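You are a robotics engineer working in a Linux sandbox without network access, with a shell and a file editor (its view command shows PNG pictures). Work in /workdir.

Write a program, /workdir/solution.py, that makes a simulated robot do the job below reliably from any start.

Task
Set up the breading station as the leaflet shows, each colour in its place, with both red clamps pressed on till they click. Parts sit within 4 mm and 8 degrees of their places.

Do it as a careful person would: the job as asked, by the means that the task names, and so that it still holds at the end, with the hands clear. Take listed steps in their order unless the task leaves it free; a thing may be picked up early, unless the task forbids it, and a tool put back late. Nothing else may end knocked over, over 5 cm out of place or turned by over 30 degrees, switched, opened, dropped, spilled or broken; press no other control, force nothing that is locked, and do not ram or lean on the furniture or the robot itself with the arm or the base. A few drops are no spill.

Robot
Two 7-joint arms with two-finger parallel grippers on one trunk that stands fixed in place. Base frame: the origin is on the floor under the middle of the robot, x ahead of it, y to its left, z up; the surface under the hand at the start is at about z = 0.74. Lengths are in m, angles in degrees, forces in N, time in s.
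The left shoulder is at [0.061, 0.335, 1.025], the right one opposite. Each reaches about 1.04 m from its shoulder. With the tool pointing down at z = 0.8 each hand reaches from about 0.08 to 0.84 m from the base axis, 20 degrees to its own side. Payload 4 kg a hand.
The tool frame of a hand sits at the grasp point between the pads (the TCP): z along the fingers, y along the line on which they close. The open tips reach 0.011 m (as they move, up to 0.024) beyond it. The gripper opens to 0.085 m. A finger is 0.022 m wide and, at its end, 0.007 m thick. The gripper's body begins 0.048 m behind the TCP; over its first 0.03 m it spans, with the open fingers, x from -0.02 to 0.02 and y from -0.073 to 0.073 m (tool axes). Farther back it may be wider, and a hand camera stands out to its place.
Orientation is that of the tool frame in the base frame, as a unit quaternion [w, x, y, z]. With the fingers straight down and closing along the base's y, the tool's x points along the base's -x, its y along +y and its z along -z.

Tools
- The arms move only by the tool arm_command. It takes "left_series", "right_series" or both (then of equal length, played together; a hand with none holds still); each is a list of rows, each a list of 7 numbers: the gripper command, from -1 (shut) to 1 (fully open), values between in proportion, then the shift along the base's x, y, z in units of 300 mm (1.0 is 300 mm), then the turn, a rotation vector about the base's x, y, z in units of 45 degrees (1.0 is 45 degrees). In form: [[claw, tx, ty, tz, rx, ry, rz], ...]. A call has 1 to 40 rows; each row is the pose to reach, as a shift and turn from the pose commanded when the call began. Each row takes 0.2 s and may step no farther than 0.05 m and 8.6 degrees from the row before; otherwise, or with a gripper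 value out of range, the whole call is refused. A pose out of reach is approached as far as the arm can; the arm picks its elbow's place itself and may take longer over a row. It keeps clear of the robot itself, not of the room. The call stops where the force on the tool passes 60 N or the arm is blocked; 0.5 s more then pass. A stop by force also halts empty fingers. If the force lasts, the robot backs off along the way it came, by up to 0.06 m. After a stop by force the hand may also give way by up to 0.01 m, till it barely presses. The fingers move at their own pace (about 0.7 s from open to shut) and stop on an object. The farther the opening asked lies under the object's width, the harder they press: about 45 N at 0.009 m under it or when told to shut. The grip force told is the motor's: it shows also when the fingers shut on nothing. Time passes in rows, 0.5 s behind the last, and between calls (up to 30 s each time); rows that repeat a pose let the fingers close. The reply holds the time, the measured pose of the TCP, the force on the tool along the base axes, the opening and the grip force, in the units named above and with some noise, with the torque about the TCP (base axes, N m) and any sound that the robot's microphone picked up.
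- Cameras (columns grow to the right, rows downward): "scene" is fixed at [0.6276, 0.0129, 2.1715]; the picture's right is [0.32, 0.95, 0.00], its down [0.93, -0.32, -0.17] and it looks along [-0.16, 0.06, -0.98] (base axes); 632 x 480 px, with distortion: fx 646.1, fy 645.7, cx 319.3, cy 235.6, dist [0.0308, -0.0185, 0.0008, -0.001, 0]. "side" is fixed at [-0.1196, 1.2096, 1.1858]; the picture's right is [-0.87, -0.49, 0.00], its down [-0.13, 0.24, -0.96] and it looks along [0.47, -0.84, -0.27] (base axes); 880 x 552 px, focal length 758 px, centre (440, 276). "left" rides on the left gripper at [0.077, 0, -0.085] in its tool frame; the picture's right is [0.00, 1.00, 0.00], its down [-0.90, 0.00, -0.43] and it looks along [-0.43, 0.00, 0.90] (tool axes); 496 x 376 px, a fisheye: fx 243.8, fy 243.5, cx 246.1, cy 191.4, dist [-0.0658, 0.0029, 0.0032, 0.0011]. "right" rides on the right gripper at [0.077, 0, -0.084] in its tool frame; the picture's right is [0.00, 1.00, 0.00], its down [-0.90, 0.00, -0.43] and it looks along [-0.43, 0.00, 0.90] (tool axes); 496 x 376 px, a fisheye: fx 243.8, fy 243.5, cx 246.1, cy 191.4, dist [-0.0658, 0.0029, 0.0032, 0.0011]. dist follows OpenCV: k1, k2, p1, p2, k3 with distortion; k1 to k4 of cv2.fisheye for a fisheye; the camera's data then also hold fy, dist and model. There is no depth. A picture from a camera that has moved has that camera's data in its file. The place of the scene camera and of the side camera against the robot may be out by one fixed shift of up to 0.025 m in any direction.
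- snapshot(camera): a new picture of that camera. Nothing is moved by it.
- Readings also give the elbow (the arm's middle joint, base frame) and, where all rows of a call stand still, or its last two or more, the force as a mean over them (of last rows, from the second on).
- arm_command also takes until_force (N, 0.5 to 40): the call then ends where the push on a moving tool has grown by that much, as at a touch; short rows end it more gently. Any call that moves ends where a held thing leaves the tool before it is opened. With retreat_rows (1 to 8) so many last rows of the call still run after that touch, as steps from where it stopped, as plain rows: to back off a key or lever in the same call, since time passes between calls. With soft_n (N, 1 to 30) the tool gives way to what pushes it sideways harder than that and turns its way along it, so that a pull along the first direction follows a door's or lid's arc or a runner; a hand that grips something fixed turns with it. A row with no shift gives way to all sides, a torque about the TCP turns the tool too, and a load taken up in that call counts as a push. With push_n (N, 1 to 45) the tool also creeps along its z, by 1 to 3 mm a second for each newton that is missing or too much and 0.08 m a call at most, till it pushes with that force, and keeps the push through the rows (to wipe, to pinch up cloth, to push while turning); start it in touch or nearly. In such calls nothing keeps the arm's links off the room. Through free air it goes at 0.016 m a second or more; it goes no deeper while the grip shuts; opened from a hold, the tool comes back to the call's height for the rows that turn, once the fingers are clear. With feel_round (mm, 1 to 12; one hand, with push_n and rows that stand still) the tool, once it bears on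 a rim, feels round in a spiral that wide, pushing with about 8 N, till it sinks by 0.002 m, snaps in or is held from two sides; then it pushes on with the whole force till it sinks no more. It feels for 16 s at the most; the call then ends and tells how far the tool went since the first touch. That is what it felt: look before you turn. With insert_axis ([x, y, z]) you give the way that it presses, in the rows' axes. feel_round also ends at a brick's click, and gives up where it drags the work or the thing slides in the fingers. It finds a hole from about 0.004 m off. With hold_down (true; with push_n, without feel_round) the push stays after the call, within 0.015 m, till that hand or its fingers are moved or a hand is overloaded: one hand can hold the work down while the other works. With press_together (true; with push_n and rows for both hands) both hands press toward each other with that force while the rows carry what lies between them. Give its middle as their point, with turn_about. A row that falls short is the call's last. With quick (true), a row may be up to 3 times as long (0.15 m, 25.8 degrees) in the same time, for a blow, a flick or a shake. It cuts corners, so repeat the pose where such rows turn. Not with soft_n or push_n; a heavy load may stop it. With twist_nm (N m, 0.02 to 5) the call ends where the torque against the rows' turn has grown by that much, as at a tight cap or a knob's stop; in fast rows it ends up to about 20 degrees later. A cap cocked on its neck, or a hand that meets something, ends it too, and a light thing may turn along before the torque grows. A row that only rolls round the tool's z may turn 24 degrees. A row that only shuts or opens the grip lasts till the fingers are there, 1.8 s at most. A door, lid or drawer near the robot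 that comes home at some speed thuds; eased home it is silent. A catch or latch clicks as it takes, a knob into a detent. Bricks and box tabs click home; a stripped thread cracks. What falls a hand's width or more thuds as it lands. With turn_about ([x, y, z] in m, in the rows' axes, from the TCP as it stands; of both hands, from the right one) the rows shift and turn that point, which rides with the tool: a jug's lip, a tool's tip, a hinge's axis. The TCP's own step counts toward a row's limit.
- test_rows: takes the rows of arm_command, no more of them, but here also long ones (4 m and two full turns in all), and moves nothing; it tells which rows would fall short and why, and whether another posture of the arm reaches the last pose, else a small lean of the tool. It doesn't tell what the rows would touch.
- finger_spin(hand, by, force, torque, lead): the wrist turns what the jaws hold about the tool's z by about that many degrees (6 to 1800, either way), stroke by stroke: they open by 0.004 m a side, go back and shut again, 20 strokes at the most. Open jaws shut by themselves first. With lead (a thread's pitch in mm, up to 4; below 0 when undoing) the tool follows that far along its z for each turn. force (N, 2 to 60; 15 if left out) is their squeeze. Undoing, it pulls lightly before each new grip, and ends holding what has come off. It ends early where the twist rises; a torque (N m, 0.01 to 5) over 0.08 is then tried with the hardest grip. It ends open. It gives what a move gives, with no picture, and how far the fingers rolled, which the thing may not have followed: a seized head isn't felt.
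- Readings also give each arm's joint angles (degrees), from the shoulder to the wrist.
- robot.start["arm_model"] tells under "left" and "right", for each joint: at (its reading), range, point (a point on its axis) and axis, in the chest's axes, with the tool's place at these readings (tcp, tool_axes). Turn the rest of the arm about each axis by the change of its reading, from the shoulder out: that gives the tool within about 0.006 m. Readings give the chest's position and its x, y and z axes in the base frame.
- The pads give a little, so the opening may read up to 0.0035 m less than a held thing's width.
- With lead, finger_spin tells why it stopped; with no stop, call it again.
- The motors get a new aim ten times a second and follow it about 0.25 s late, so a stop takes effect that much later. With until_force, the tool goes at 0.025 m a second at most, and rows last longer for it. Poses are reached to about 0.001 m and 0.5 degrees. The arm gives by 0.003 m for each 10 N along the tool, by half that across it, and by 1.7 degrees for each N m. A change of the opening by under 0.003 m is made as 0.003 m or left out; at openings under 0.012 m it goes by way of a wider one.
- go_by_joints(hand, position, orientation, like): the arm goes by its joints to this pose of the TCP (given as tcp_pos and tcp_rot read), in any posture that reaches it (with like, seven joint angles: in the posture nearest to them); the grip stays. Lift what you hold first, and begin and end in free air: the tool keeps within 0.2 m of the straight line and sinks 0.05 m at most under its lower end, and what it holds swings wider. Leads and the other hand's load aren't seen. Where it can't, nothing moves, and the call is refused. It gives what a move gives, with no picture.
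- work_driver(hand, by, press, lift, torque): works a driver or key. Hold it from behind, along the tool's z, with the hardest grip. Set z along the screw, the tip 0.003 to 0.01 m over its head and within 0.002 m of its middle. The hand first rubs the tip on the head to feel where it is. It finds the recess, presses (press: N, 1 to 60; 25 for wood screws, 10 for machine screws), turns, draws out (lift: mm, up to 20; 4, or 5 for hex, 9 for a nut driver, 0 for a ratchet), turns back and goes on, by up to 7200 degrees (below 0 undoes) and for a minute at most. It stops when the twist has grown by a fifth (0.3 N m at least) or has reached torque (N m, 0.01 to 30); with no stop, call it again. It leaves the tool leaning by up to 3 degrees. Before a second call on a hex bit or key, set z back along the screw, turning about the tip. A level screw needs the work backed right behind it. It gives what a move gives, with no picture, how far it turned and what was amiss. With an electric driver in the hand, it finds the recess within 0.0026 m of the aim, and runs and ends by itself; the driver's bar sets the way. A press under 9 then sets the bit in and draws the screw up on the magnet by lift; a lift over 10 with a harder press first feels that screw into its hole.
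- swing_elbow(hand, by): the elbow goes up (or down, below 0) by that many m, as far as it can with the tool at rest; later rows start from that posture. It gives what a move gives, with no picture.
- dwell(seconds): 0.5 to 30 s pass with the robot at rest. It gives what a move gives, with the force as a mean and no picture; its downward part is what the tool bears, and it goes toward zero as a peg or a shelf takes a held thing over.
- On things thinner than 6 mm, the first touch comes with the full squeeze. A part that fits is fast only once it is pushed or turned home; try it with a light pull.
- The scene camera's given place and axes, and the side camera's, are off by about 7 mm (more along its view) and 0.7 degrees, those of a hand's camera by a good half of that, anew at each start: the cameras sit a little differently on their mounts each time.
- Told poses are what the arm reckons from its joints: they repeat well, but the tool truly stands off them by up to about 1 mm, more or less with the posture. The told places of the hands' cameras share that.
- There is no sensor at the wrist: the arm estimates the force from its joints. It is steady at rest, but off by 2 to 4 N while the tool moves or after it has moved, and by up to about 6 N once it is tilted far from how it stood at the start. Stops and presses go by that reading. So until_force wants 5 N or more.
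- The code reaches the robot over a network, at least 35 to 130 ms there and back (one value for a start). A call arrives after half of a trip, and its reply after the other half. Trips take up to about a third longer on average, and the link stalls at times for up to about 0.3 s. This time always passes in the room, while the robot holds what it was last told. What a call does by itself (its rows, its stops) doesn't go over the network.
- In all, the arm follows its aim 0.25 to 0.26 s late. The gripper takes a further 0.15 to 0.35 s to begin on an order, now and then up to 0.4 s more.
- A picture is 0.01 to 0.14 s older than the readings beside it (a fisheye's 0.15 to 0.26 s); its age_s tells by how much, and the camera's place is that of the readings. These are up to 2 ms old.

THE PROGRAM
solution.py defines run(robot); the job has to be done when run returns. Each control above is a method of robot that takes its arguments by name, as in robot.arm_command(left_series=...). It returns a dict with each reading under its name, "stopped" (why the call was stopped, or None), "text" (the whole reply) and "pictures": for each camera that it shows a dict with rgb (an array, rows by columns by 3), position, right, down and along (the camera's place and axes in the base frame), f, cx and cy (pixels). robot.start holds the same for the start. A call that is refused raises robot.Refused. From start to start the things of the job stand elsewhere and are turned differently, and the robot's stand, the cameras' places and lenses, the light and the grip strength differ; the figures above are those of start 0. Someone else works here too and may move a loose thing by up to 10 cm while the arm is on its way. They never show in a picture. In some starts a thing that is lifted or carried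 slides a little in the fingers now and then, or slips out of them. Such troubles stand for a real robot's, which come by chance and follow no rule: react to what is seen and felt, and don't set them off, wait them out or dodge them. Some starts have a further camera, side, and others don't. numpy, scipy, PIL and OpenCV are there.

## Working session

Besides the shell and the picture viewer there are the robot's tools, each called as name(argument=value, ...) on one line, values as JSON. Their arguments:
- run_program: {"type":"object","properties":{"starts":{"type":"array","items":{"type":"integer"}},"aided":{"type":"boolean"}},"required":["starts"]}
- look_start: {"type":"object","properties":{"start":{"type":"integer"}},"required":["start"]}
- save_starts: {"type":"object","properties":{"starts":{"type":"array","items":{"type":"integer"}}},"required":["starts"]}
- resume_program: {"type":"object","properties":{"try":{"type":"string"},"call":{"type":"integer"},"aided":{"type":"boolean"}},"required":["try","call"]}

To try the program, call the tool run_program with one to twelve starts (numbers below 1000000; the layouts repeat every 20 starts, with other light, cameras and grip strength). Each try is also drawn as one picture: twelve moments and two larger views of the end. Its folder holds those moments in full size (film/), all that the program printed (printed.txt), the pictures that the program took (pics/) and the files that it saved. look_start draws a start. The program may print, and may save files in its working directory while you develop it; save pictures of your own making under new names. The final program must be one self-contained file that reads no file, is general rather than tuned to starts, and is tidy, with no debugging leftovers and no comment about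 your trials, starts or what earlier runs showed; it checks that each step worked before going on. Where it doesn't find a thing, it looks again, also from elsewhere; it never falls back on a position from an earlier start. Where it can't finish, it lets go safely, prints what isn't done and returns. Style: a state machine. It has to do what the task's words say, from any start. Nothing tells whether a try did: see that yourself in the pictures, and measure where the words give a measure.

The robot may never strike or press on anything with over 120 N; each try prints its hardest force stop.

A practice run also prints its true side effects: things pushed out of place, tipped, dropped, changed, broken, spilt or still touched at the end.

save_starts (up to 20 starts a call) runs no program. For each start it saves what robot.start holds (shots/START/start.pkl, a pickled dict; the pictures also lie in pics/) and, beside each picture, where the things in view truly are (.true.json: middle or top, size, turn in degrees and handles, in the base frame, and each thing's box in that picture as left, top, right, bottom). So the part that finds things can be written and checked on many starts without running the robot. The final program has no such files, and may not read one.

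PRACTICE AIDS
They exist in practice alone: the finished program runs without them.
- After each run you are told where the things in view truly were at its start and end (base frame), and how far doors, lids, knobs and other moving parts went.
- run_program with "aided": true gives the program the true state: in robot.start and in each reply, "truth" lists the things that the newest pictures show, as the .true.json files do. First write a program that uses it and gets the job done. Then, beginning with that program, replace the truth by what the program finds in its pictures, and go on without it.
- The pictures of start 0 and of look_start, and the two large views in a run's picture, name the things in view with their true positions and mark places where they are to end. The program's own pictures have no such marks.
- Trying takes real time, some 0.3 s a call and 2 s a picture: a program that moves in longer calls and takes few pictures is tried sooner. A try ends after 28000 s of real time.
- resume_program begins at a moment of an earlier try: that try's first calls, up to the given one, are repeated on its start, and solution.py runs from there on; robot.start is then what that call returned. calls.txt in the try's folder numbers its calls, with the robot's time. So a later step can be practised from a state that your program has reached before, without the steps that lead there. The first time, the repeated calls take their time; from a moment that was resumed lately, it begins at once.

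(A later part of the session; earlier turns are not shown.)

View /workdir/view/a.png

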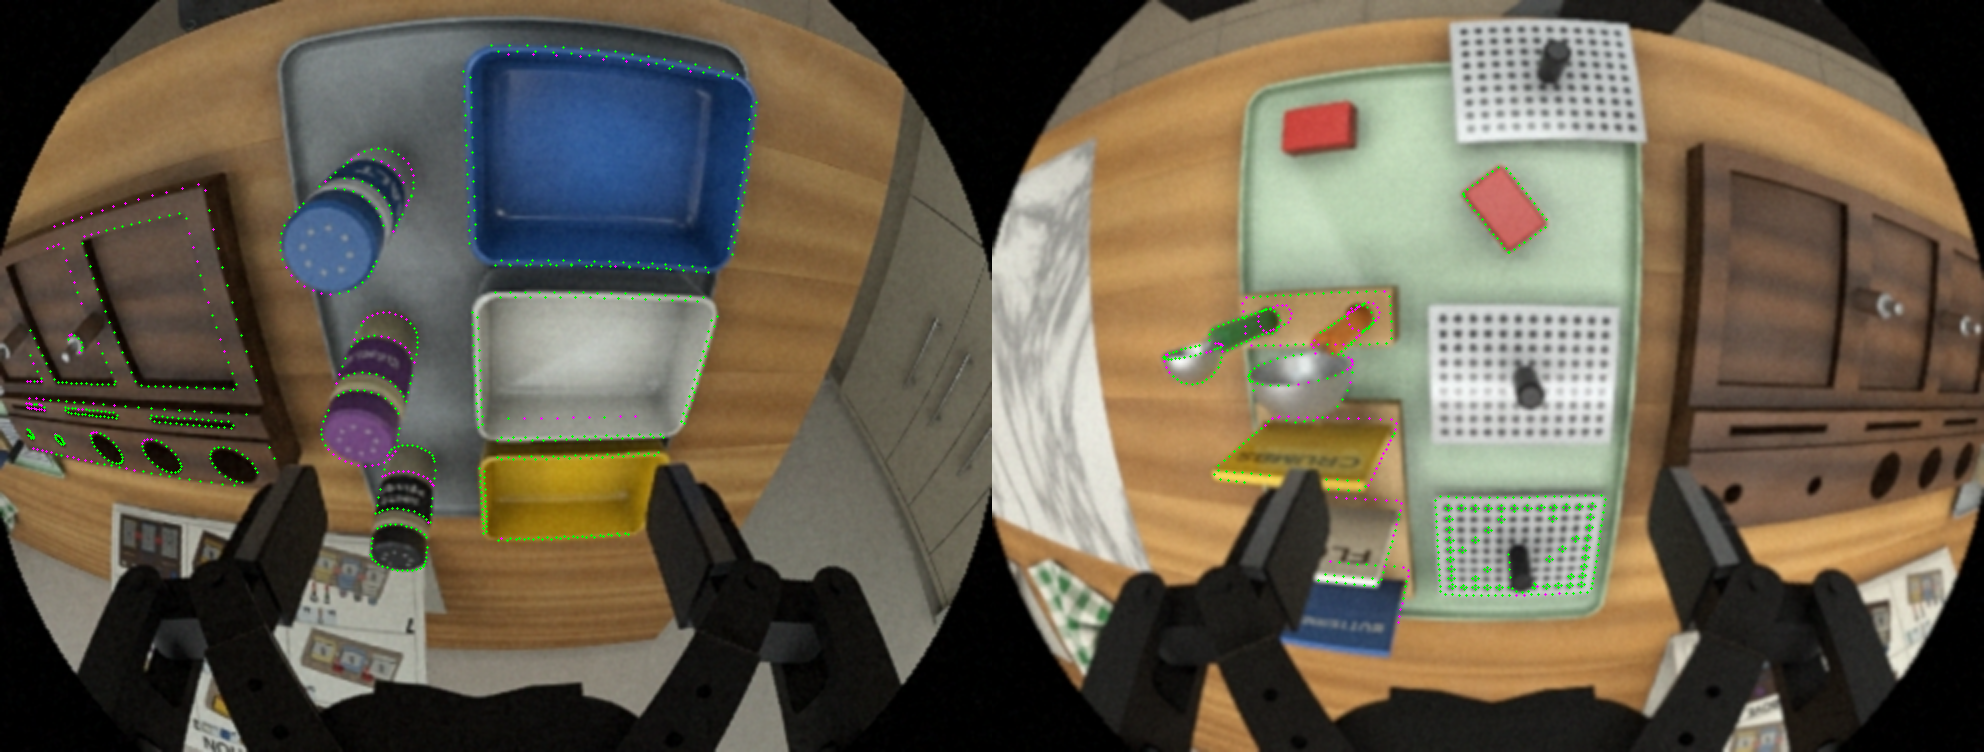

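```bash
cd /workdir; ls; ls src dev; cat src/a_head.py
```

```text
dev
pics
runs
shots
solution.py
src
start0
view
dev:
ba.py
cam0.py
col.py
corr0.pkl
corr1.pkl
g.py
lib0.py
load.py
m2.py
m3.py
mbase.py
meas.py
mont.py
ortho.py
t1.py
tab.py

src:
a_head.py
b_shapes.py
c_vision.py
"""Sets up the breading station as its leaflet shows.

The parts are found with the hand cameras by fitting their outlines, and a state machine takes
them to their places in the leaflet's order. Poses are 4 x 4 matrices in the robot's base frame,
in metres; angles are in degrees.
"""
import itertools
from dataclasses import dataclass, field

import cv2
import numpy as np
from scipy.spatial.transform import Rotation

MM = 0.001
X, Y, Z = np.eye(3)
TABLE = 0.74


# ------------------------------------------------------------------------------------- geometry

def shift(x=0.0, y=0.0, z=0.0):
    pose = np.eye(4)
    pose[:3, 3] = x, y, z
    return pose


def turn(axis, degrees):
    pose = np.eye(4)
    pose[:3, :3] = cv2.Rodrigues(np.radians(degrees) * np.asarray(axis, float))[0]
    return pose


def inverse(pose):
    result = np.eye(4)
    result[:3, :3] = pose[:3, :3].T
    result[:3, 3] = -pose[:3, :3].T @ pose[:3, 3]
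    return result


def carry(pose, points):
    return np.asarray(points) @ pose[:3, :3].T + pose[:3, 3]


def unit(vectors):
    return vectors / (np.linalg.norm(vectors, axis=-1, keepdims=True) + 1e-12)


def wrap(degrees):
    return (degrees + 180) % 360 - 180


def turn_between(start, end):
    """The rotation vector from one pose to another, in degrees about the base axes."""
    return Rotation.from_matrix(end[:3, :3] @ start[:3, :3].T).as_rotvec(degrees=True)


def lean(pose):
    """The angle between a pose's z and the vertical."""
    return np.degrees(np.arccos(np.clip(pose[2, 2], -1, 1)))


def heading(pose):
    """The turn of a pose about the vertical, whatever its lean."""
    return np.degrees(np.arctan2(pose[1, 0] - pose[0, 1], pose[0, 0] + pose[1, 1]))


def ramp(values, zero, one):
    return np.clip((values - zero) / (one - zero), 0, 1)


class Boxes:
    """Boxes in space, each given as (pose of its middle, half sizes)."""

    def __init__(self, boxes):
        self.rot = np.array([pose[:3, :3] for pose, _ in boxes]).reshape(-1, 3, 3)
        self.middle = np.array([pose[:3, 3] for pose, _ in boxes]).reshape(-1, 3)
        self.half = np.array([half for _, half in boxes]).reshape(-1, 3)

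    def clearance(self, points):
        """The least distance from the points to the boxes, below zero where one is inside."""
        low, high = points.min(0), points.max(0)
        away = np.linalg.norm(np.clip(self.middle, low, high) - self.middle, axis=1)
        near = away - np.linalg.norm(self.half, axis=1) < 0.03
        if not near.any():
            return 0.03
        out = abs((points - self.middle[near, None]) @ self.rot[near]) - self.half[near, None]
        gap = np.linalg.norm(np.maximum(out, 0), axis=2) + np.minimum(out.max(2), 0)
        return min(0.03, gap.min())

    def hide(self, eye, points, slack=2 * MM):
        """Which points lie behind a box, seen from the eye."""
        rays = points - eye
        length = np.linalg.norm(rays, axis=1)
        origin = (eye - self.middle)[:, None] @ self.rot
        pace = 1 / (rays / length[:, None] @ self.rot + 1e-12)
        one, other = (-self.half[:, None] - origin) * pace, (self.half[:, None] - origin) * pace
        enter, leave = np.minimum(one, other).max(2), np.maximum(one, other).min(2)
        return (np.minimum(leave, length - slack) > np.maximum(enter, 0)).any(0)


def box(x, y, z):
    """A box from its ranges along the axes, in mm."""
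    spans = np.array([x, y, z], float) * MM
    return shift(*spans.mean(1)), abs(spans[:, 1] - spans[:, 0]) / 2


def moved(pose, boxes, grow=0.0):
    return [(pose @ middle, half + grow) for middle, half in boxes]


def surface_points(boxes, step=9 * MM):
    points = []
    for middle, half in boxes:
        axes = [np.linspace(-h, h, int(np.ceil(2 * h / step)) + 1) for h in half]
        grid = np.stack(np.meshgrid(*axes), -1).reshape(-1, 3)
        points.append(carry(middle, grid[(abs(grid) > half - 1e-6).any(1)]))
    return np.concatenate(points)
```

```bash
cd /workdir; cat src/b_shapes.py; cat src/c_vision.py
```

```text
# ------------------------------------------------------------------------------ the parts' shapes

def oblong(half_x, half_y, step, corner=2.0, at=(0, 0)):
    """Points along a rectangle, its corners left out, with their outward directions."""
    xs, ys = (np.linspace(-h + corner, h - corner, int(2 * (h - corner) / step) + 2)
              if h > corner + 1 else [0] for h in (half_x, half_y))
    rows = [(x, s * half_y, 0, s) for s in (-1, 1) for x in xs]
    rows += [(s * half_x, y, s, 0) for s in (-1, 1) for y in ys]
    return np.array(rows, float) + (*at, 0, 0)


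def circle(radius, count, at=(0, 0)):
    angle = np.arange(count) * 2 * np.pi / count
    out = np.c_[np.cos(angle), np.sin(angle)]
    return np.c_[out * radius + at, out]


def line(y, half_x, out, step):
    return np.array([(x, y, 0, out) for x in np.arange(-half_x, half_x + 1, step)], float)


class Shape:
    """What a thing looks like and how much room it takes. It is built up in mm.

    An edge sample has a place, a direction and the normals of the two faces that meet there.
    It shows where it is an outline, and, if it is a crease, also where both faces are seen.
    """

    def __init__(self, solids, spin=180):
        self.solids = solids
        self.spin = spin          # the least turn about z after which it looks alike; 0 if round
        self.hiders = []          # those of its own solids that may cover its edges
        self.samples = []
        self.spots = []

    def edge(self, at, along, one, other, paint, crease=False, sense=0, fine=False):
        """sense is 1 where the inside is known to be the brighter side, -1 the darker."""
        self.samples.append((np.array(at) * MM, along, one, other, paint, crease, sense, fine))

    def rim(self, ring, z, paint, face=Z, inward=False, **kind):
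        for x, y, *out in ring:
            side = np.array([*out, 0]) * (-1 if inward else 1)
            self.edge((x, y, z), np.cross(Z, side), face, side, paint, **kind)

    def band(self, ring, z, paint, above):
        """A change of colour round a body, with the paint above it or below."""
        for x, y, *out in ring:
            side, off = np.array([*out, 0]), Z * (-0.01 if above else 0.01)
            self.edge((x, y, z), np.cross(Z, side), side + off, side + off, paint, crease=True)

    def round_wall(self, radius, heights, paint):
        for z, angle in itertools.product(heights, range(0, 360, 15)):
            one, out, other = (turn(Z, angle + a)[:3, 0] for a in (-7.5, 0, 7.5))
            self.edge(out * radius + Z * z, Z, one, other, paint)

    def corners(self, half_x, half_y, heights, paint):
        for z, sx, sy in itertools.product(heights, (-1, 1), (-1, 1)):
            self.edge((sx * half_x, sy * half_y, z), Z, sx * X, sy * Y, paint)

    def colour(self, xs, ys, zs, paint, weight=1.0):
        """Spots that look like the paint; with a weight below zero, spots that don't."""
        spots = list(itertools.product(xs, ys, zs))
        self.spots += [(np.array(spot) * MM, paint, weight / len(spots)) for spot in spots]

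    def halo(self, ring, z, paint, weight=0.5):
        for x, y, *_ in ring:
            self.colour([x], [y], [z], paint, -weight / len(ring))

    def done(self):
        (self.at, self.along, self.one, self.other, self.paint, self.crease, self.sense,
         self.fine) = (np.array(column) for column in zip(*self.samples))
        self.points = surface_points(self.solids)
        self.middle = (self.points.min(0) + self.points.max(0)) / 2
        return self


BAYS = (-124, 0, 124)
BAY_Y, SLOT_Y, HOLE_Y = -37, 48, 87
POSTS, SHAKER_HOLES, SPOON_HOLES = (-62, 62), (-150, -75, 0), (85, 155)
FLOOR, DECK, SLOT_RAIL, HOLE_RAIL, SHOULDER, PIN = 20, 30, 40, 44, 60, 73


def base_shape():
    """x runs to the right as the leaflet draws the base, y toward the row of holes."""
    posts = [box((x - 7, x + 7), (BAY_Y - 7, BAY_Y + 7), (DECK, SHOULDER)) for x in POSTS]
    posts += [box((x - 4, x + 4), (BAY_Y - 4, BAY_Y + 4), (SHOULDER, PIN)) for x in POSTS]
    rails = [box((-190, 190), (37.5, 59), (0, SLOT_RAIL - 0.5)),
             box((-190, 190), (59.5, 112), (0, HOLE_RAIL - 0.5))]
    shape = Shape([box((-190, 190), (-112, 37), (0, DECK))] + rails + posts, spin=360)
    shape.hiders = rails + posts
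    opening = dict(paint="any", inward=True, crease=True, sense=1)
    for x in BAYS:
        shape.rim(oblong(49.15, 61.7, 9, 4, (x, BAY_Y)), DECK, **opening)
        shape.rim(oblong(40.9, 3.1, 6, 3, (x, SLOT_Y)), SLOT_RAIL + 0.2, **opening)
    for x in SHAKER_HOLES:
        shape.rim(circle(19.9, 24, (x, HOLE_Y)), HOLE_RAIL + 0.2, **opening)
    for x in SPOON_HOLES:
        shape.rim(circle(6.9, 14, (x, HOLE_Y)), HOLE_RAIL + 0.2, **opening)
    outline = oblong(190.2, 112.6, 12, 4)
    shape.rim(outline[outline[:, 1] < 25], DECK, "walnut", crease=True)
    shape.rim(outline[outline[:, 1] > 62], HOLE_RAIL + 0.2, "walnut", crease=True)
    shape.rim(line(37, 180, -1, 15), SLOT_RAIL + 0.2, "any", crease=True, sense=1, fine=True)
    for x in POSTS:
        shape.rim(circle(7.4, 12, (x, BAY_Y)), SHOULDER - 0.6, "any", crease=True, sense=1)
    shape.colour(range(-170, 171, 68), (-95, -20, 65), [DECK], "walnut")
    shape.halo(oblong(205, 128, 90), DECK, "walnut")
    return shape.done()


def pan_shape(paint):
    walls = [box((s * 46, s * 50), (-62, 62), (0, 40)) for s in (-1, 1)]
    walls += [box((-50, 50), (s * 58.5, s * 62.5), (0, 40)) for s in (-1, 1)]
    shape = Shape(walls + [box((-46, 46), (-58, 58), (0, 2.5))])
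    shape.rim(oblong(49.9, 62.5, 7, 11), 39.6, paint, crease=True)
    shape.rim(oblong(47.3, 59.9, 7, 11), 39.6, "any", inward=True, crease=True, sense=1, fine=True)
    shape.rim(oblong(45.8, 58, 12, 14), 2, paint, face=-Z, fine=True)
    shape.colour((-38, 0, 38), (-50, -17, 17, 50), [30], paint)
    shape.halo(oblong(57, 70, 35), 40, paint)
    return shape.done()


def grid_shape():
    knob = box((-7, 7), (-7, 7), (9, 46))
    shape = Shape([box((-40, 40), (-52, 52), (0, 9)), knob])
    shape.hiders = [knob]
    shape.rim(oblong(39.8, 52, 5, 3), 8.6, "light", crease=True)
    for x, y in itertools.product(range(-32, 33, 8), range(-44, 45, 8)):
        if abs(x) == 32 or abs(y) == 44 or (x + y + 4) % 32 == 0 and np.hypot(x, y) > 20:
            shape.rim(circle(1.95, 4, (x, y)), 8.8, "any", inward=True, crease=True, sense=1,
                      fine=True)
    shape.rim(circle(6.8, 12), 44, "black", sense=-1)
    shape.round_wall(7, (14, 22, 30, 38), "black")
    shape.colour((-28, 0, 28), (-40, -20, 20, 40), [9], "dotted", 0.6)
    shape.colour([0], [0], (20, 32, 42), "black", 0.4)
    shape.halo(oblong(46, 58, 25), 9, "dotted")
    return shape.done()


def clamp_shape():
    shape = Shape([box((-20, 20), (-13, 13), (0, 19))])
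    shape.rim(oblong(19.8, 12.9, 3.5, 3), 18, "red")
    shape.rim(oblong(19.8, 12.8, 3.5, 3), 0.8, "red", face=-Z)
    shape.corners(19.6, 12.6, (4, 9.5, 15), "red")
    shape.colour((-15, -5, 5, 15), (-8, 0, 8), (5, 14), "red")
    shape.halo(oblong(25, 18, 12), 14, "red")
    return shape.done()


def sign_shape(paint):
    shape = Shape([box((-40, 40), (-2.5, 2.5), (0, 82))])
    shape.rim(oblong(39.8, 2.5, 5, 3), 81.8, paint, crease=True)
    shape.rim(oblong(39.8, 2.5, 7, 3), 0.2, paint, face=-Z, fine=True)
    shape.corners(39.8, 2.4, range(4, 81, 6), paint)
    shape.colour((-35, -12, 12, 35), [0], (25, 45, 80), paint)
    return shape.done()


def shaker_shape(paint):
    shape = Shape([box((-18, 18), (-18, 18), (0, 86))], spin=0)
    shape.rim(circle(18.2, 32), 85, paint)
    shape.rim(circle(18.2, 32), 1, "any", face=-Z, fine=True)
    shape.round_wall(18.3, (73, 77, 81), paint)
    shape.round_wall(19, (32, 39, 46, 53), paint)
    shape.round_wall(18.8, (6, 13, 20), "any")
    for z, radius, above in ((70, 18.3, True), (58, 19, False), (26, 19, True)):
        shape.band(circle(radius, 32), z, paint, above)
    shape.colour((-10, 10), (-10, 10), (74, 84), paint)
    shape.halo(circle(25, 10), 85, paint)
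    return shape.done()


def spoon_shape(paint, radius, length):
    """It stands on its handle's end; the bowl opens toward -y."""
    bowl = length - radius
    shape = Shape([box((-6, 6), (-6, 6), (0, bowl - radius)),
                   box((-radius, radius), (0, radius / 2), (bowl - radius, length)),
                   box((-0.8 * radius, 0.8 * radius), (0, radius),
                       (bowl - 0.8 * radius, bowl + 0.8 * radius))], spin=360)
    core = 0.68 * radius
    shape.hiders = [box((-core, core), (0, core), (bowl - core, bowl + core))]
    shape.bowl, shape.radius = bowl * MM, radius * MM
    shape.round_wall(6, range(4, 76, 5), paint)
    shape.rim(circle(5.7, 12), 0.5, paint, face=-Z)
    shape.rim(circle(5.7, 12), 77.5, paint)
    for angle in range(-70, 251, 10):
        out = turn(Y, -angle)[:3, 0]
        shape.edge(out * radius + Z * bowl, np.cross(Y, out), -Y, out, "any", crease=True)
    shape.dome = (Z * bowl * MM, radius * MM)
    shape.colour([0], [0], range(24, 76, 8), paint, 0.8)
    shape.colour((-0.4 * radius, 0.4 * radius), [0.4 * radius],
                 (bowl - 0.4 * radius, bowl + 0.4 * radius), "steel", 0.2)
    return shape.done()


def block_shape():
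    """The wooden block in which the spoons stand at first."""
    shape = Shape([box((-44, 44), (-14, 14), (0, 20))])
    shape.rim(oblong(43.5, 14, 5, 3), 20, "any", crease=True)
    for x in (-27, 27):
        shape.rim(circle(7, 14, (x, 0)), 20, "any", inward=True, crease=True, sense=1)
    shape.colour((-40, -12, 0, 12, 40), (-8, 8), [20], "beech")
    shape.halo(oblong(50, 20, 25), 20, "beech")
    return shape.done()


# --------------------------------------------------------------------------------------- vision

def finger_reach(opening):
    """How far the finger tips stand beyond the TCP; they swing forward as they shut."""
    return np.sqrt(0.05715 ** 2 - (opening / 2 - 0.0049) ** 2) - 0.0325


def finger_boxes(opening):
    y, z = opening / 2 / MM, finger_reach(opening) / MM
    return [b for s in (-1, 1) for b in (
        box((-11, 11), (s * y, s * (y + 7)), (z - 38, z)),
        box((-8, 8), (s * y, s * (y + 15)), (z - 38, z - 7)),
        box((-19.5, 19.5), (s * (y + 2), s * (y + 31)), (z - 56, z - 34)),
        box((-20, 20), (s * min(y + 2, 12), s * max(y + 31, 64)), (-85, z - 56)))]


HAND_BODY = [box((-40, 40), (-40, 40), (-240, -82)), box((-56, -20), (-18, 18), (-110, -67)),
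             box((60, 100), (-17, 17), (-108, -68)), box((30, 92), (-46, 46), (-160, -130))]


def paint_maps(rgb):
    """For each paint, how much each pixel looks like it, from 0 to 1."""
    hue, sat, val = cv2.split(cv2.cvtColor(np.clip(rgb / 255, 0, 1), cv2.COLOR_RGB2HSV))
    val = val / np.percentile(val[20:220, 90:400], 80)

    def tint(middle, width, least):
        return (ramp(abs(wrap(hue - middle)), width * 1.3, width * 0.8)
                * ramp(sat, least - 0.07, least + 0.07) * ramp(val, 0.12, 0.22))

    patch = np.ones((7, 7), np.uint8)
    pits = cv2.blur(cv2.morphologyEx(val, cv2.MORPH_BLACKHAT, patch), (9, 9))
    pale = ramp(sat, 0.36, 0.2)
    return dict(
        any=np.full_like(hue, 0.5), blue=tint(217, 20, 0.27), yellow=tint(51, 12, 0.55),
        red=tint(0, 13, 0.38), purple=tint(293, 28, 0.22), green=tint(120, 35, 0.33),
        orange=tint(22, 9, 0.6), beech=tint(33, 12, 0.26) * ramp(val, 0.5, 0.7),
        walnut=tint(20, 18, 0.14) * ramp(val, 0.88, 0.72), steel=pale,
        light=pale * ramp(val, 0.45, 0.65), white=ramp(sat, 0.45, 0.15) * ramp(val, 0.45, 0.9),
        black=ramp(sat, 0.5, 0.3) * ramp(val, 0.58, 0.42),
        dotted=ramp(pits, 0.025, 0.07) * ramp(cv2.blur(sat, (5, 5)), 0.2, 0.12)
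        * ramp(cv2.blur(val, (9, 9)), 0.4, 0.55))


def sample(image, pixels):
    pixels = pixels.astype(np.float32)
    return cv2.remap(image, pixels[..., 0], pixels[..., 1], cv2.INTER_LINEAR)


class View:
    """A hand camera's picture. `mount` corrects the told pose of the camera, in its own axes."""

    def __init__(self, picture, tool, opening, mount):
        self.image = cv2.GaussianBlur(picture["rgb"].astype(np.float32), (0, 0), 0.6)
        self.focal = np.array([picture["f"], picture["fy"]])
        self.centre = np.array([picture["cx"], picture["cy"]])
        self.bend = np.array(picture["dist"])[:4]
        self.told = shift(*picture["position"])
        self.told[:3, :3] = Rotation.from_matrix(
            np.c_[picture["right"], picture["down"], picture["along"]]).as_matrix()
        self.tool = tool
        self.fingers = moved(tool, finger_boxes(opening), 0.7 * MM) + moved(tool, HAND_BODY[:1])
        self.mount = mount
        self.paints = paint_maps(self.image)

    @property
    def camera(self):
        return self.told @ self.mount

    def project(self, points, camera=None):
        local = carry(inverse(self.camera if camera is None else camera), points)
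        off = np.hypot(local[..., 0], local[..., 1]) + 1e-12
        angle = np.arctan2(off, local[..., 2])
        spread = angle * np.polyval([*self.bend[::-1], 1], angle ** 2)
        return local[..., :2] * (spread / off)[..., None] * self.focal + self.centre

    def sees(self, points, covers=()):
        """Which points are in the picture, with neither the fingers nor a cover before them."""
        pixels = self.project(points)
        inside = ((pixels > 4) & (pixels < np.array(self.image.shape[1::-1]) - 5)).all(1)
        inside &= np.linalg.norm(pixels - self.centre, axis=1) < 0.96 * self.focal[0]
        inside[inside] = ~Boxes(self.fingers + list(covers)).hide(self.camera[:3, 3], points[inside])
        return inside


@dataclass
class Edges:
    """A shape's edges in one view: where they are on the shape, and where the picture has them."""
    at: np.ndarray
    found: np.ndarray
    across: np.ndarray
    offset: np.ndarray
    hit: np.ndarray


def visible_edges(shape, eye, fine):
    """The samples that show from an eye in the shape's frame, with their outward directions."""
    rays = unit(eye - shape.at)
    one, other = (shape.one * rays).sum(1), (shape.other * rays).sum(1)
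    outline = one * other < 0
    crease = shape.crease & (np.minimum(one, other) > 0)
    printed = (shape.one == shape.other).all(1)
    keep = (outline | crease & ~(printed & (one < 0.25))) & (fine | ~shape.fine)
    out = np.where(outline[:, None], shape.one + shape.other, shape.other - shape.one)
    out[printed] = Z * np.sign(shape.one[printed, 2:])
    sense = np.where(outline | printed, shape.sense, shape.one[:, 2] > 0.5)
    paint = np.where(outline | printed, shape.paint, "any")
    columns = [column[keep] for column in (shape.at, shape.along, out, sense, paint)]
    if hasattr(shape, "dome"):
        middle, radius = shape.dome
        ray = unit(eye - middle)
        start = unit(np.cross(ray, (0.3, 0.5, 0.8)))
        out = np.array([turn(ray, angle)[:3, :3] @ start for angle in range(0, 360, 10)])
        out = out[out[:, 1] > 0.1]
        dome = (middle + radius * out, np.cross(ray, out), out, np.zeros(len(out)),
                np.full(len(out), "any"))
        columns = [np.concatenate(pair) for pair in zip(columns, dome)]
    return columns


def find_edges(shape, pose, view, reach, covers):
    """Looks for each visible edge within `reach` pixels of where the pose puts it."""
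    eye = carry(inverse(pose), view.camera[:3, 3])
    columns = visible_edges(shape, eye, fine=reach < 3.5)
    seen = view.sees(carry(pose, columns[0]), covers)
    seen &= ~Boxes(shape.hiders).hide(eye, columns[0], slack=4 * MM)
    if not seen.any():
        return None
    at, along, out, sense, paint = (column[seen] for column in columns)
    pixels, ahead, beside = view.project(carry(pose, [at, at + along * 1e-4, at + out * 1e-4]))
    along = unit(ahead - pixels)
    across = along[:, ::-1] * (1, -1)
    across *= np.where(((beside - pixels) * across).sum(1) < 0, -1, 1)[:, None]
    steps = np.arange(-reach - 3, reach + 3.1, 0.5)
    lines = pixels[:, None] + steps[:, None] * across[:, None]
    profile = sum(sample(view.image, lines + k * along[:, None]) for k in (-1, 0, 1)) / 3
    slope = profile[:, 6:-4] - profile[:, 4:-6]
    strength = np.linalg.norm(slope, axis=2) * (sense[:, None] * slope.sum(2) <= 0)
    like = np.zeros(lines.shape[:2])
    for name in set(paint):
        like[paint == name] = sample(view.paints[name], lines[paint == name])
    before, level, after = strength[:, :-2], strength[:, 1:-1], strength[:, 2:]
    inside, outside, steps = like[:, 2:-10], like[:, 10:-2], steps[6:-6]
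    merit = (np.sqrt(level) * (level > before) * (level >= after) * (level > 4)
             * (0.25 + inside) * (1.25 - outside) * np.exp(-0.5 * (steps / reach) ** 2))
    best = np.arange(len(at)), merit.argmax(1)
    offset = steps[best[1]] + 0.25 * (before - after)[best] / ((before + after - 2 * level)[best] - 1e-9)
    hit = merit[best] > 0
    offset = np.where(hit, offset, 0)
    return Edges(at, pixels + offset[:, None] * across, across, offset, hit)


def nudge(step):
    """A small move: a shift in mm, then a rotation vector in degrees."""
    return shift(*(step[:3] * MM)) @ turn(step[3:], 1)


@dataclass
class Fit:
    pose: np.ndarray
    support: float      # the share of the visible edges that the pictures bear out
    count: int          # how many edge samples were visible
    colour: float = 0.0

    @property
    def merit(self):
        return self.support * np.sqrt(max(self.colour, 0)) * min(1, self.count / 40)


def refine(shape, guess, views, play, reaches=(4, 3, 2, 1.5), covers=(), axes=None, mount=False):
    """Fits a shape to its edges in the views.

    `play` tells how far it may be off the guess: three shifts in mm and three turns in degrees,
    about `axes` (by default the base's, through its middle). With `mount` the camera's mount is
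    fitted too, in place.
    """
    if axes is None:
        axes = shift(*carry(guess, shape.middle))
    local = inverse(axes) @ guess
    spread = np.array([*play, 4, 4, 4, 0.5, 0.5, 0.5] if mount else play, float)
    state = np.zeros(len(spread))
    first_mount = views[0].mount.copy()

    def misses(values, matches):
        pose = axes @ nudge(values[:6]) @ local
        correction = first_mount @ nudge(values[6:]) if mount else None
        return np.concatenate([
            ((view.project(carry(pose, edges.at), view.told @ correction if mount else None)
              - edges.found) * edges.across).sum(1)[edges.hit] for view, edges in matches])

    for reach in (*reaches, None):
        pose = axes @ nudge(state[:6]) @ local
        if mount:
            views[0].mount[:] = first_mount @ nudge(state[6:])
        matches = [(view, find_edges(shape, pose, view, reach or 2.5, covers)) for view in views]
        matches = [(view, edges) for view, edges in matches if edges and edges.hit.any()]
        if not matches:
            return Fit(pose, 0.0, 0)
        if reach is None:
            break
        share = np.concatenate([np.full(edges.hit.sum(), min(1, 60 / len(edges.at)))
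                                for _, edges in matches])
        miss = misses(state, matches)
        slopes = np.stack([(misses(state + step, matches) - miss) / 0.01
                           for step in 0.01 * np.eye(len(state))], 1)
        step = np.zeros(len(state))
        for scale in np.array([0.8, 0.5, 0.3, 0.3]) * reach:
            weight = share / (0.4 * reach) ** 2 / (1 + ((miss + slopes @ step) / scale) ** 2) ** 2
            step = -np.linalg.solve(slopes.T * weight @ slopes + np.diag(spread ** -2),
                                    slopes.T * weight @ miss + state / spread ** 2)
        state += step
    close = np.concatenate([edges.hit * ramp(abs(edges.offset), 1.5, 0.5) for _, edges in matches])
    return Fit(pose, close.mean(), len(close), colour_match(shape, pose, views, covers))


def colour_match(shape, pose, views, covers):
    spots = [spot for spot in shape.spots if spot[2] > 0]
    points = carry(pose, [at for at, _, _ in spots])
    total = count = 0.0
    for view in views:
        pixels = np.round(view.project(points)).astype(int)
        for (_, paint, weight), (u, v), seen in zip(spots, pixels, view.sees(points, covers)):
            if seen:
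                total, count = total + weight * view.paints[paint][v, u], count + weight
    return total / count if count else 0.5


class Overhead:
    """Views redrawn as seen from straight above, on level planes, for a search over all poses."""

    CELL = 2.5 * MM

    def __init__(self, views, middle, radius):
        self.views = views
        self.cells = 4 * int(np.ceil(radius / self.CELL / 2))
        self.origin = np.array(middle[:2]) - (self.cells - 1) / 2 * self.CELL
        self.cache = {}

    def warps(self, z):
        """For each view, the pixels of the plane at half a cell's pitch, and the cells it sees."""
        if z not in self.cache:
            marks = (4 * np.arange(self.cells // 4) + 1.5) * self.CELL
            points = np.stack(np.meshgrid(marks + self.origin[0], marks + self.origin[1], [z]), -1)[:, :, 0]
            self.cache[z] = []
            for view in self.views:
                seen = view.sees(points.reshape(-1, 3)).reshape(points.shape[:2]).astype(np.float32)
                seen *= unit(view.camera[:3, 3] - points)[..., 2] ** 2
                self.cache[z].append((cv2.resize(view.project(points).astype(np.float32), None, fx=8, fy=8),
                                      cv2.resize(seen, None, fx=4, fy=4)))
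        return self.cache[z]

    def layer(self, z, name):
        """The mean over the views of a paint, or of the edges' doubled direction, at a height."""
        if (z, name) not in self.cache:
            total, count = 0, 0.05
            for view, (pixels, seen) in zip(self.views, self.warps(z)):
                if name == "edges":
                    image = sample(view.image, pixels)
                    gx, gy = cv2.Sobel(image, -1, 1, 0) / 8, cv2.Sobel(image, -1, 0, 1) / 8
                    xx, xy, yy = (cv2.pyrDown((a * b) @ np.ones(3, np.float32))
                                  for a, b in ((gx, gx), (gx, gy), (gy, gy)))
                    values = (xx - yy + 2j * xy) / (xx + yy + 60)
                else:
                    values = cv2.pyrDown(sample(view.paints[name], pixels))
                total, count = total + values * seen, count + seen
            self.cache[z, name] = total / count
        return self.cache[z, name]

    def template(self, shape, rest):
        """Terms (point, layer, weight) that add up to how well the shape fits, seen from above."""
        eye = carry(inverse(rest), (0.001, 0.002, 10))
        at, along, *_ = visible_edges(shape, eye, fine=False)
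        at, along = carry(rest, at), along @ rest[:3, :3].T
        level = np.flatnonzero((abs(along[:, 2]) < 0.3) & (at[:, 2] > rest[2, 3] + 4 * MM - rest[2, 3]))
        level = level[np.linspace(0, len(level) - 1, min(len(level), 90)).astype(int)]
        terms = [(at[i], "edges", -complex(*along[i, :2]) ** 2 / len(level)) for i in level]
        return terms + [(carry(rest, at), paint, weight) for at, paint, weight in shape.spots]

    def search(self, shape, rest, floor, count):
        """The likeliest poses of a shape that rests on a floor in the given way."""
        terms = self.template(shape, rest)
        span = max(np.hypot(*at[:2]) for at, _, _ in terms)
        spin = shape.spin if lean(rest) < 1 else 360
        headings = np.linspace(0, spin, int(np.ceil(spin / np.clip(0.3 / span, 2, 15))), endpoint=False) \
            if spin else [0]
        pad, size = int(span / self.CELL) + 2, self.cells
        best, which = np.full((size, size), -9, np.float32), np.zeros((size, size))
        keys = [(round((floor + at[2]) / 0.004) * 0.004, name) for at, name, _ in terms]
        layers = {key: [np.pad(half, pad).astype(np.float32) for half in
                        (np.real(self.layer(*key)), np.imag(self.layer(*key)))] for key in set(keys)}
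        for angle in headings:
            score = np.zeros((size, size), np.float32)
            spun = np.exp(1j * np.radians(angle))
            for (at, name, weight), key in zip(terms, keys):
                place = complex(*at[:2]) * spun / self.CELL
                row, column = pad + round(place.imag), pad + round(place.real)
                factor = weight * spun ** 2 if name == "edges" else complex(weight)
                for layer, part in zip(layers[key], (factor.real, factor.imag)):
                    if part:
                        cv2.scaleAdd(layer[row:row + size, column:column + size], part, score, score)
            which[score > best] = angle
            best = np.maximum(best, score)
        rows, columns = np.nonzero(best >= cv2.dilate(best, np.ones((5, 5), np.uint8)))
        order = np.argsort(-best[rows, columns])[:count]
        return [(best[r, c], shift(*(self.origin + np.array([c, r]) * self.CELL), floor)
                 @ turn(Z, which[r, c]) @ rest) for r, c in zip(rows[order], columns[order])]
```

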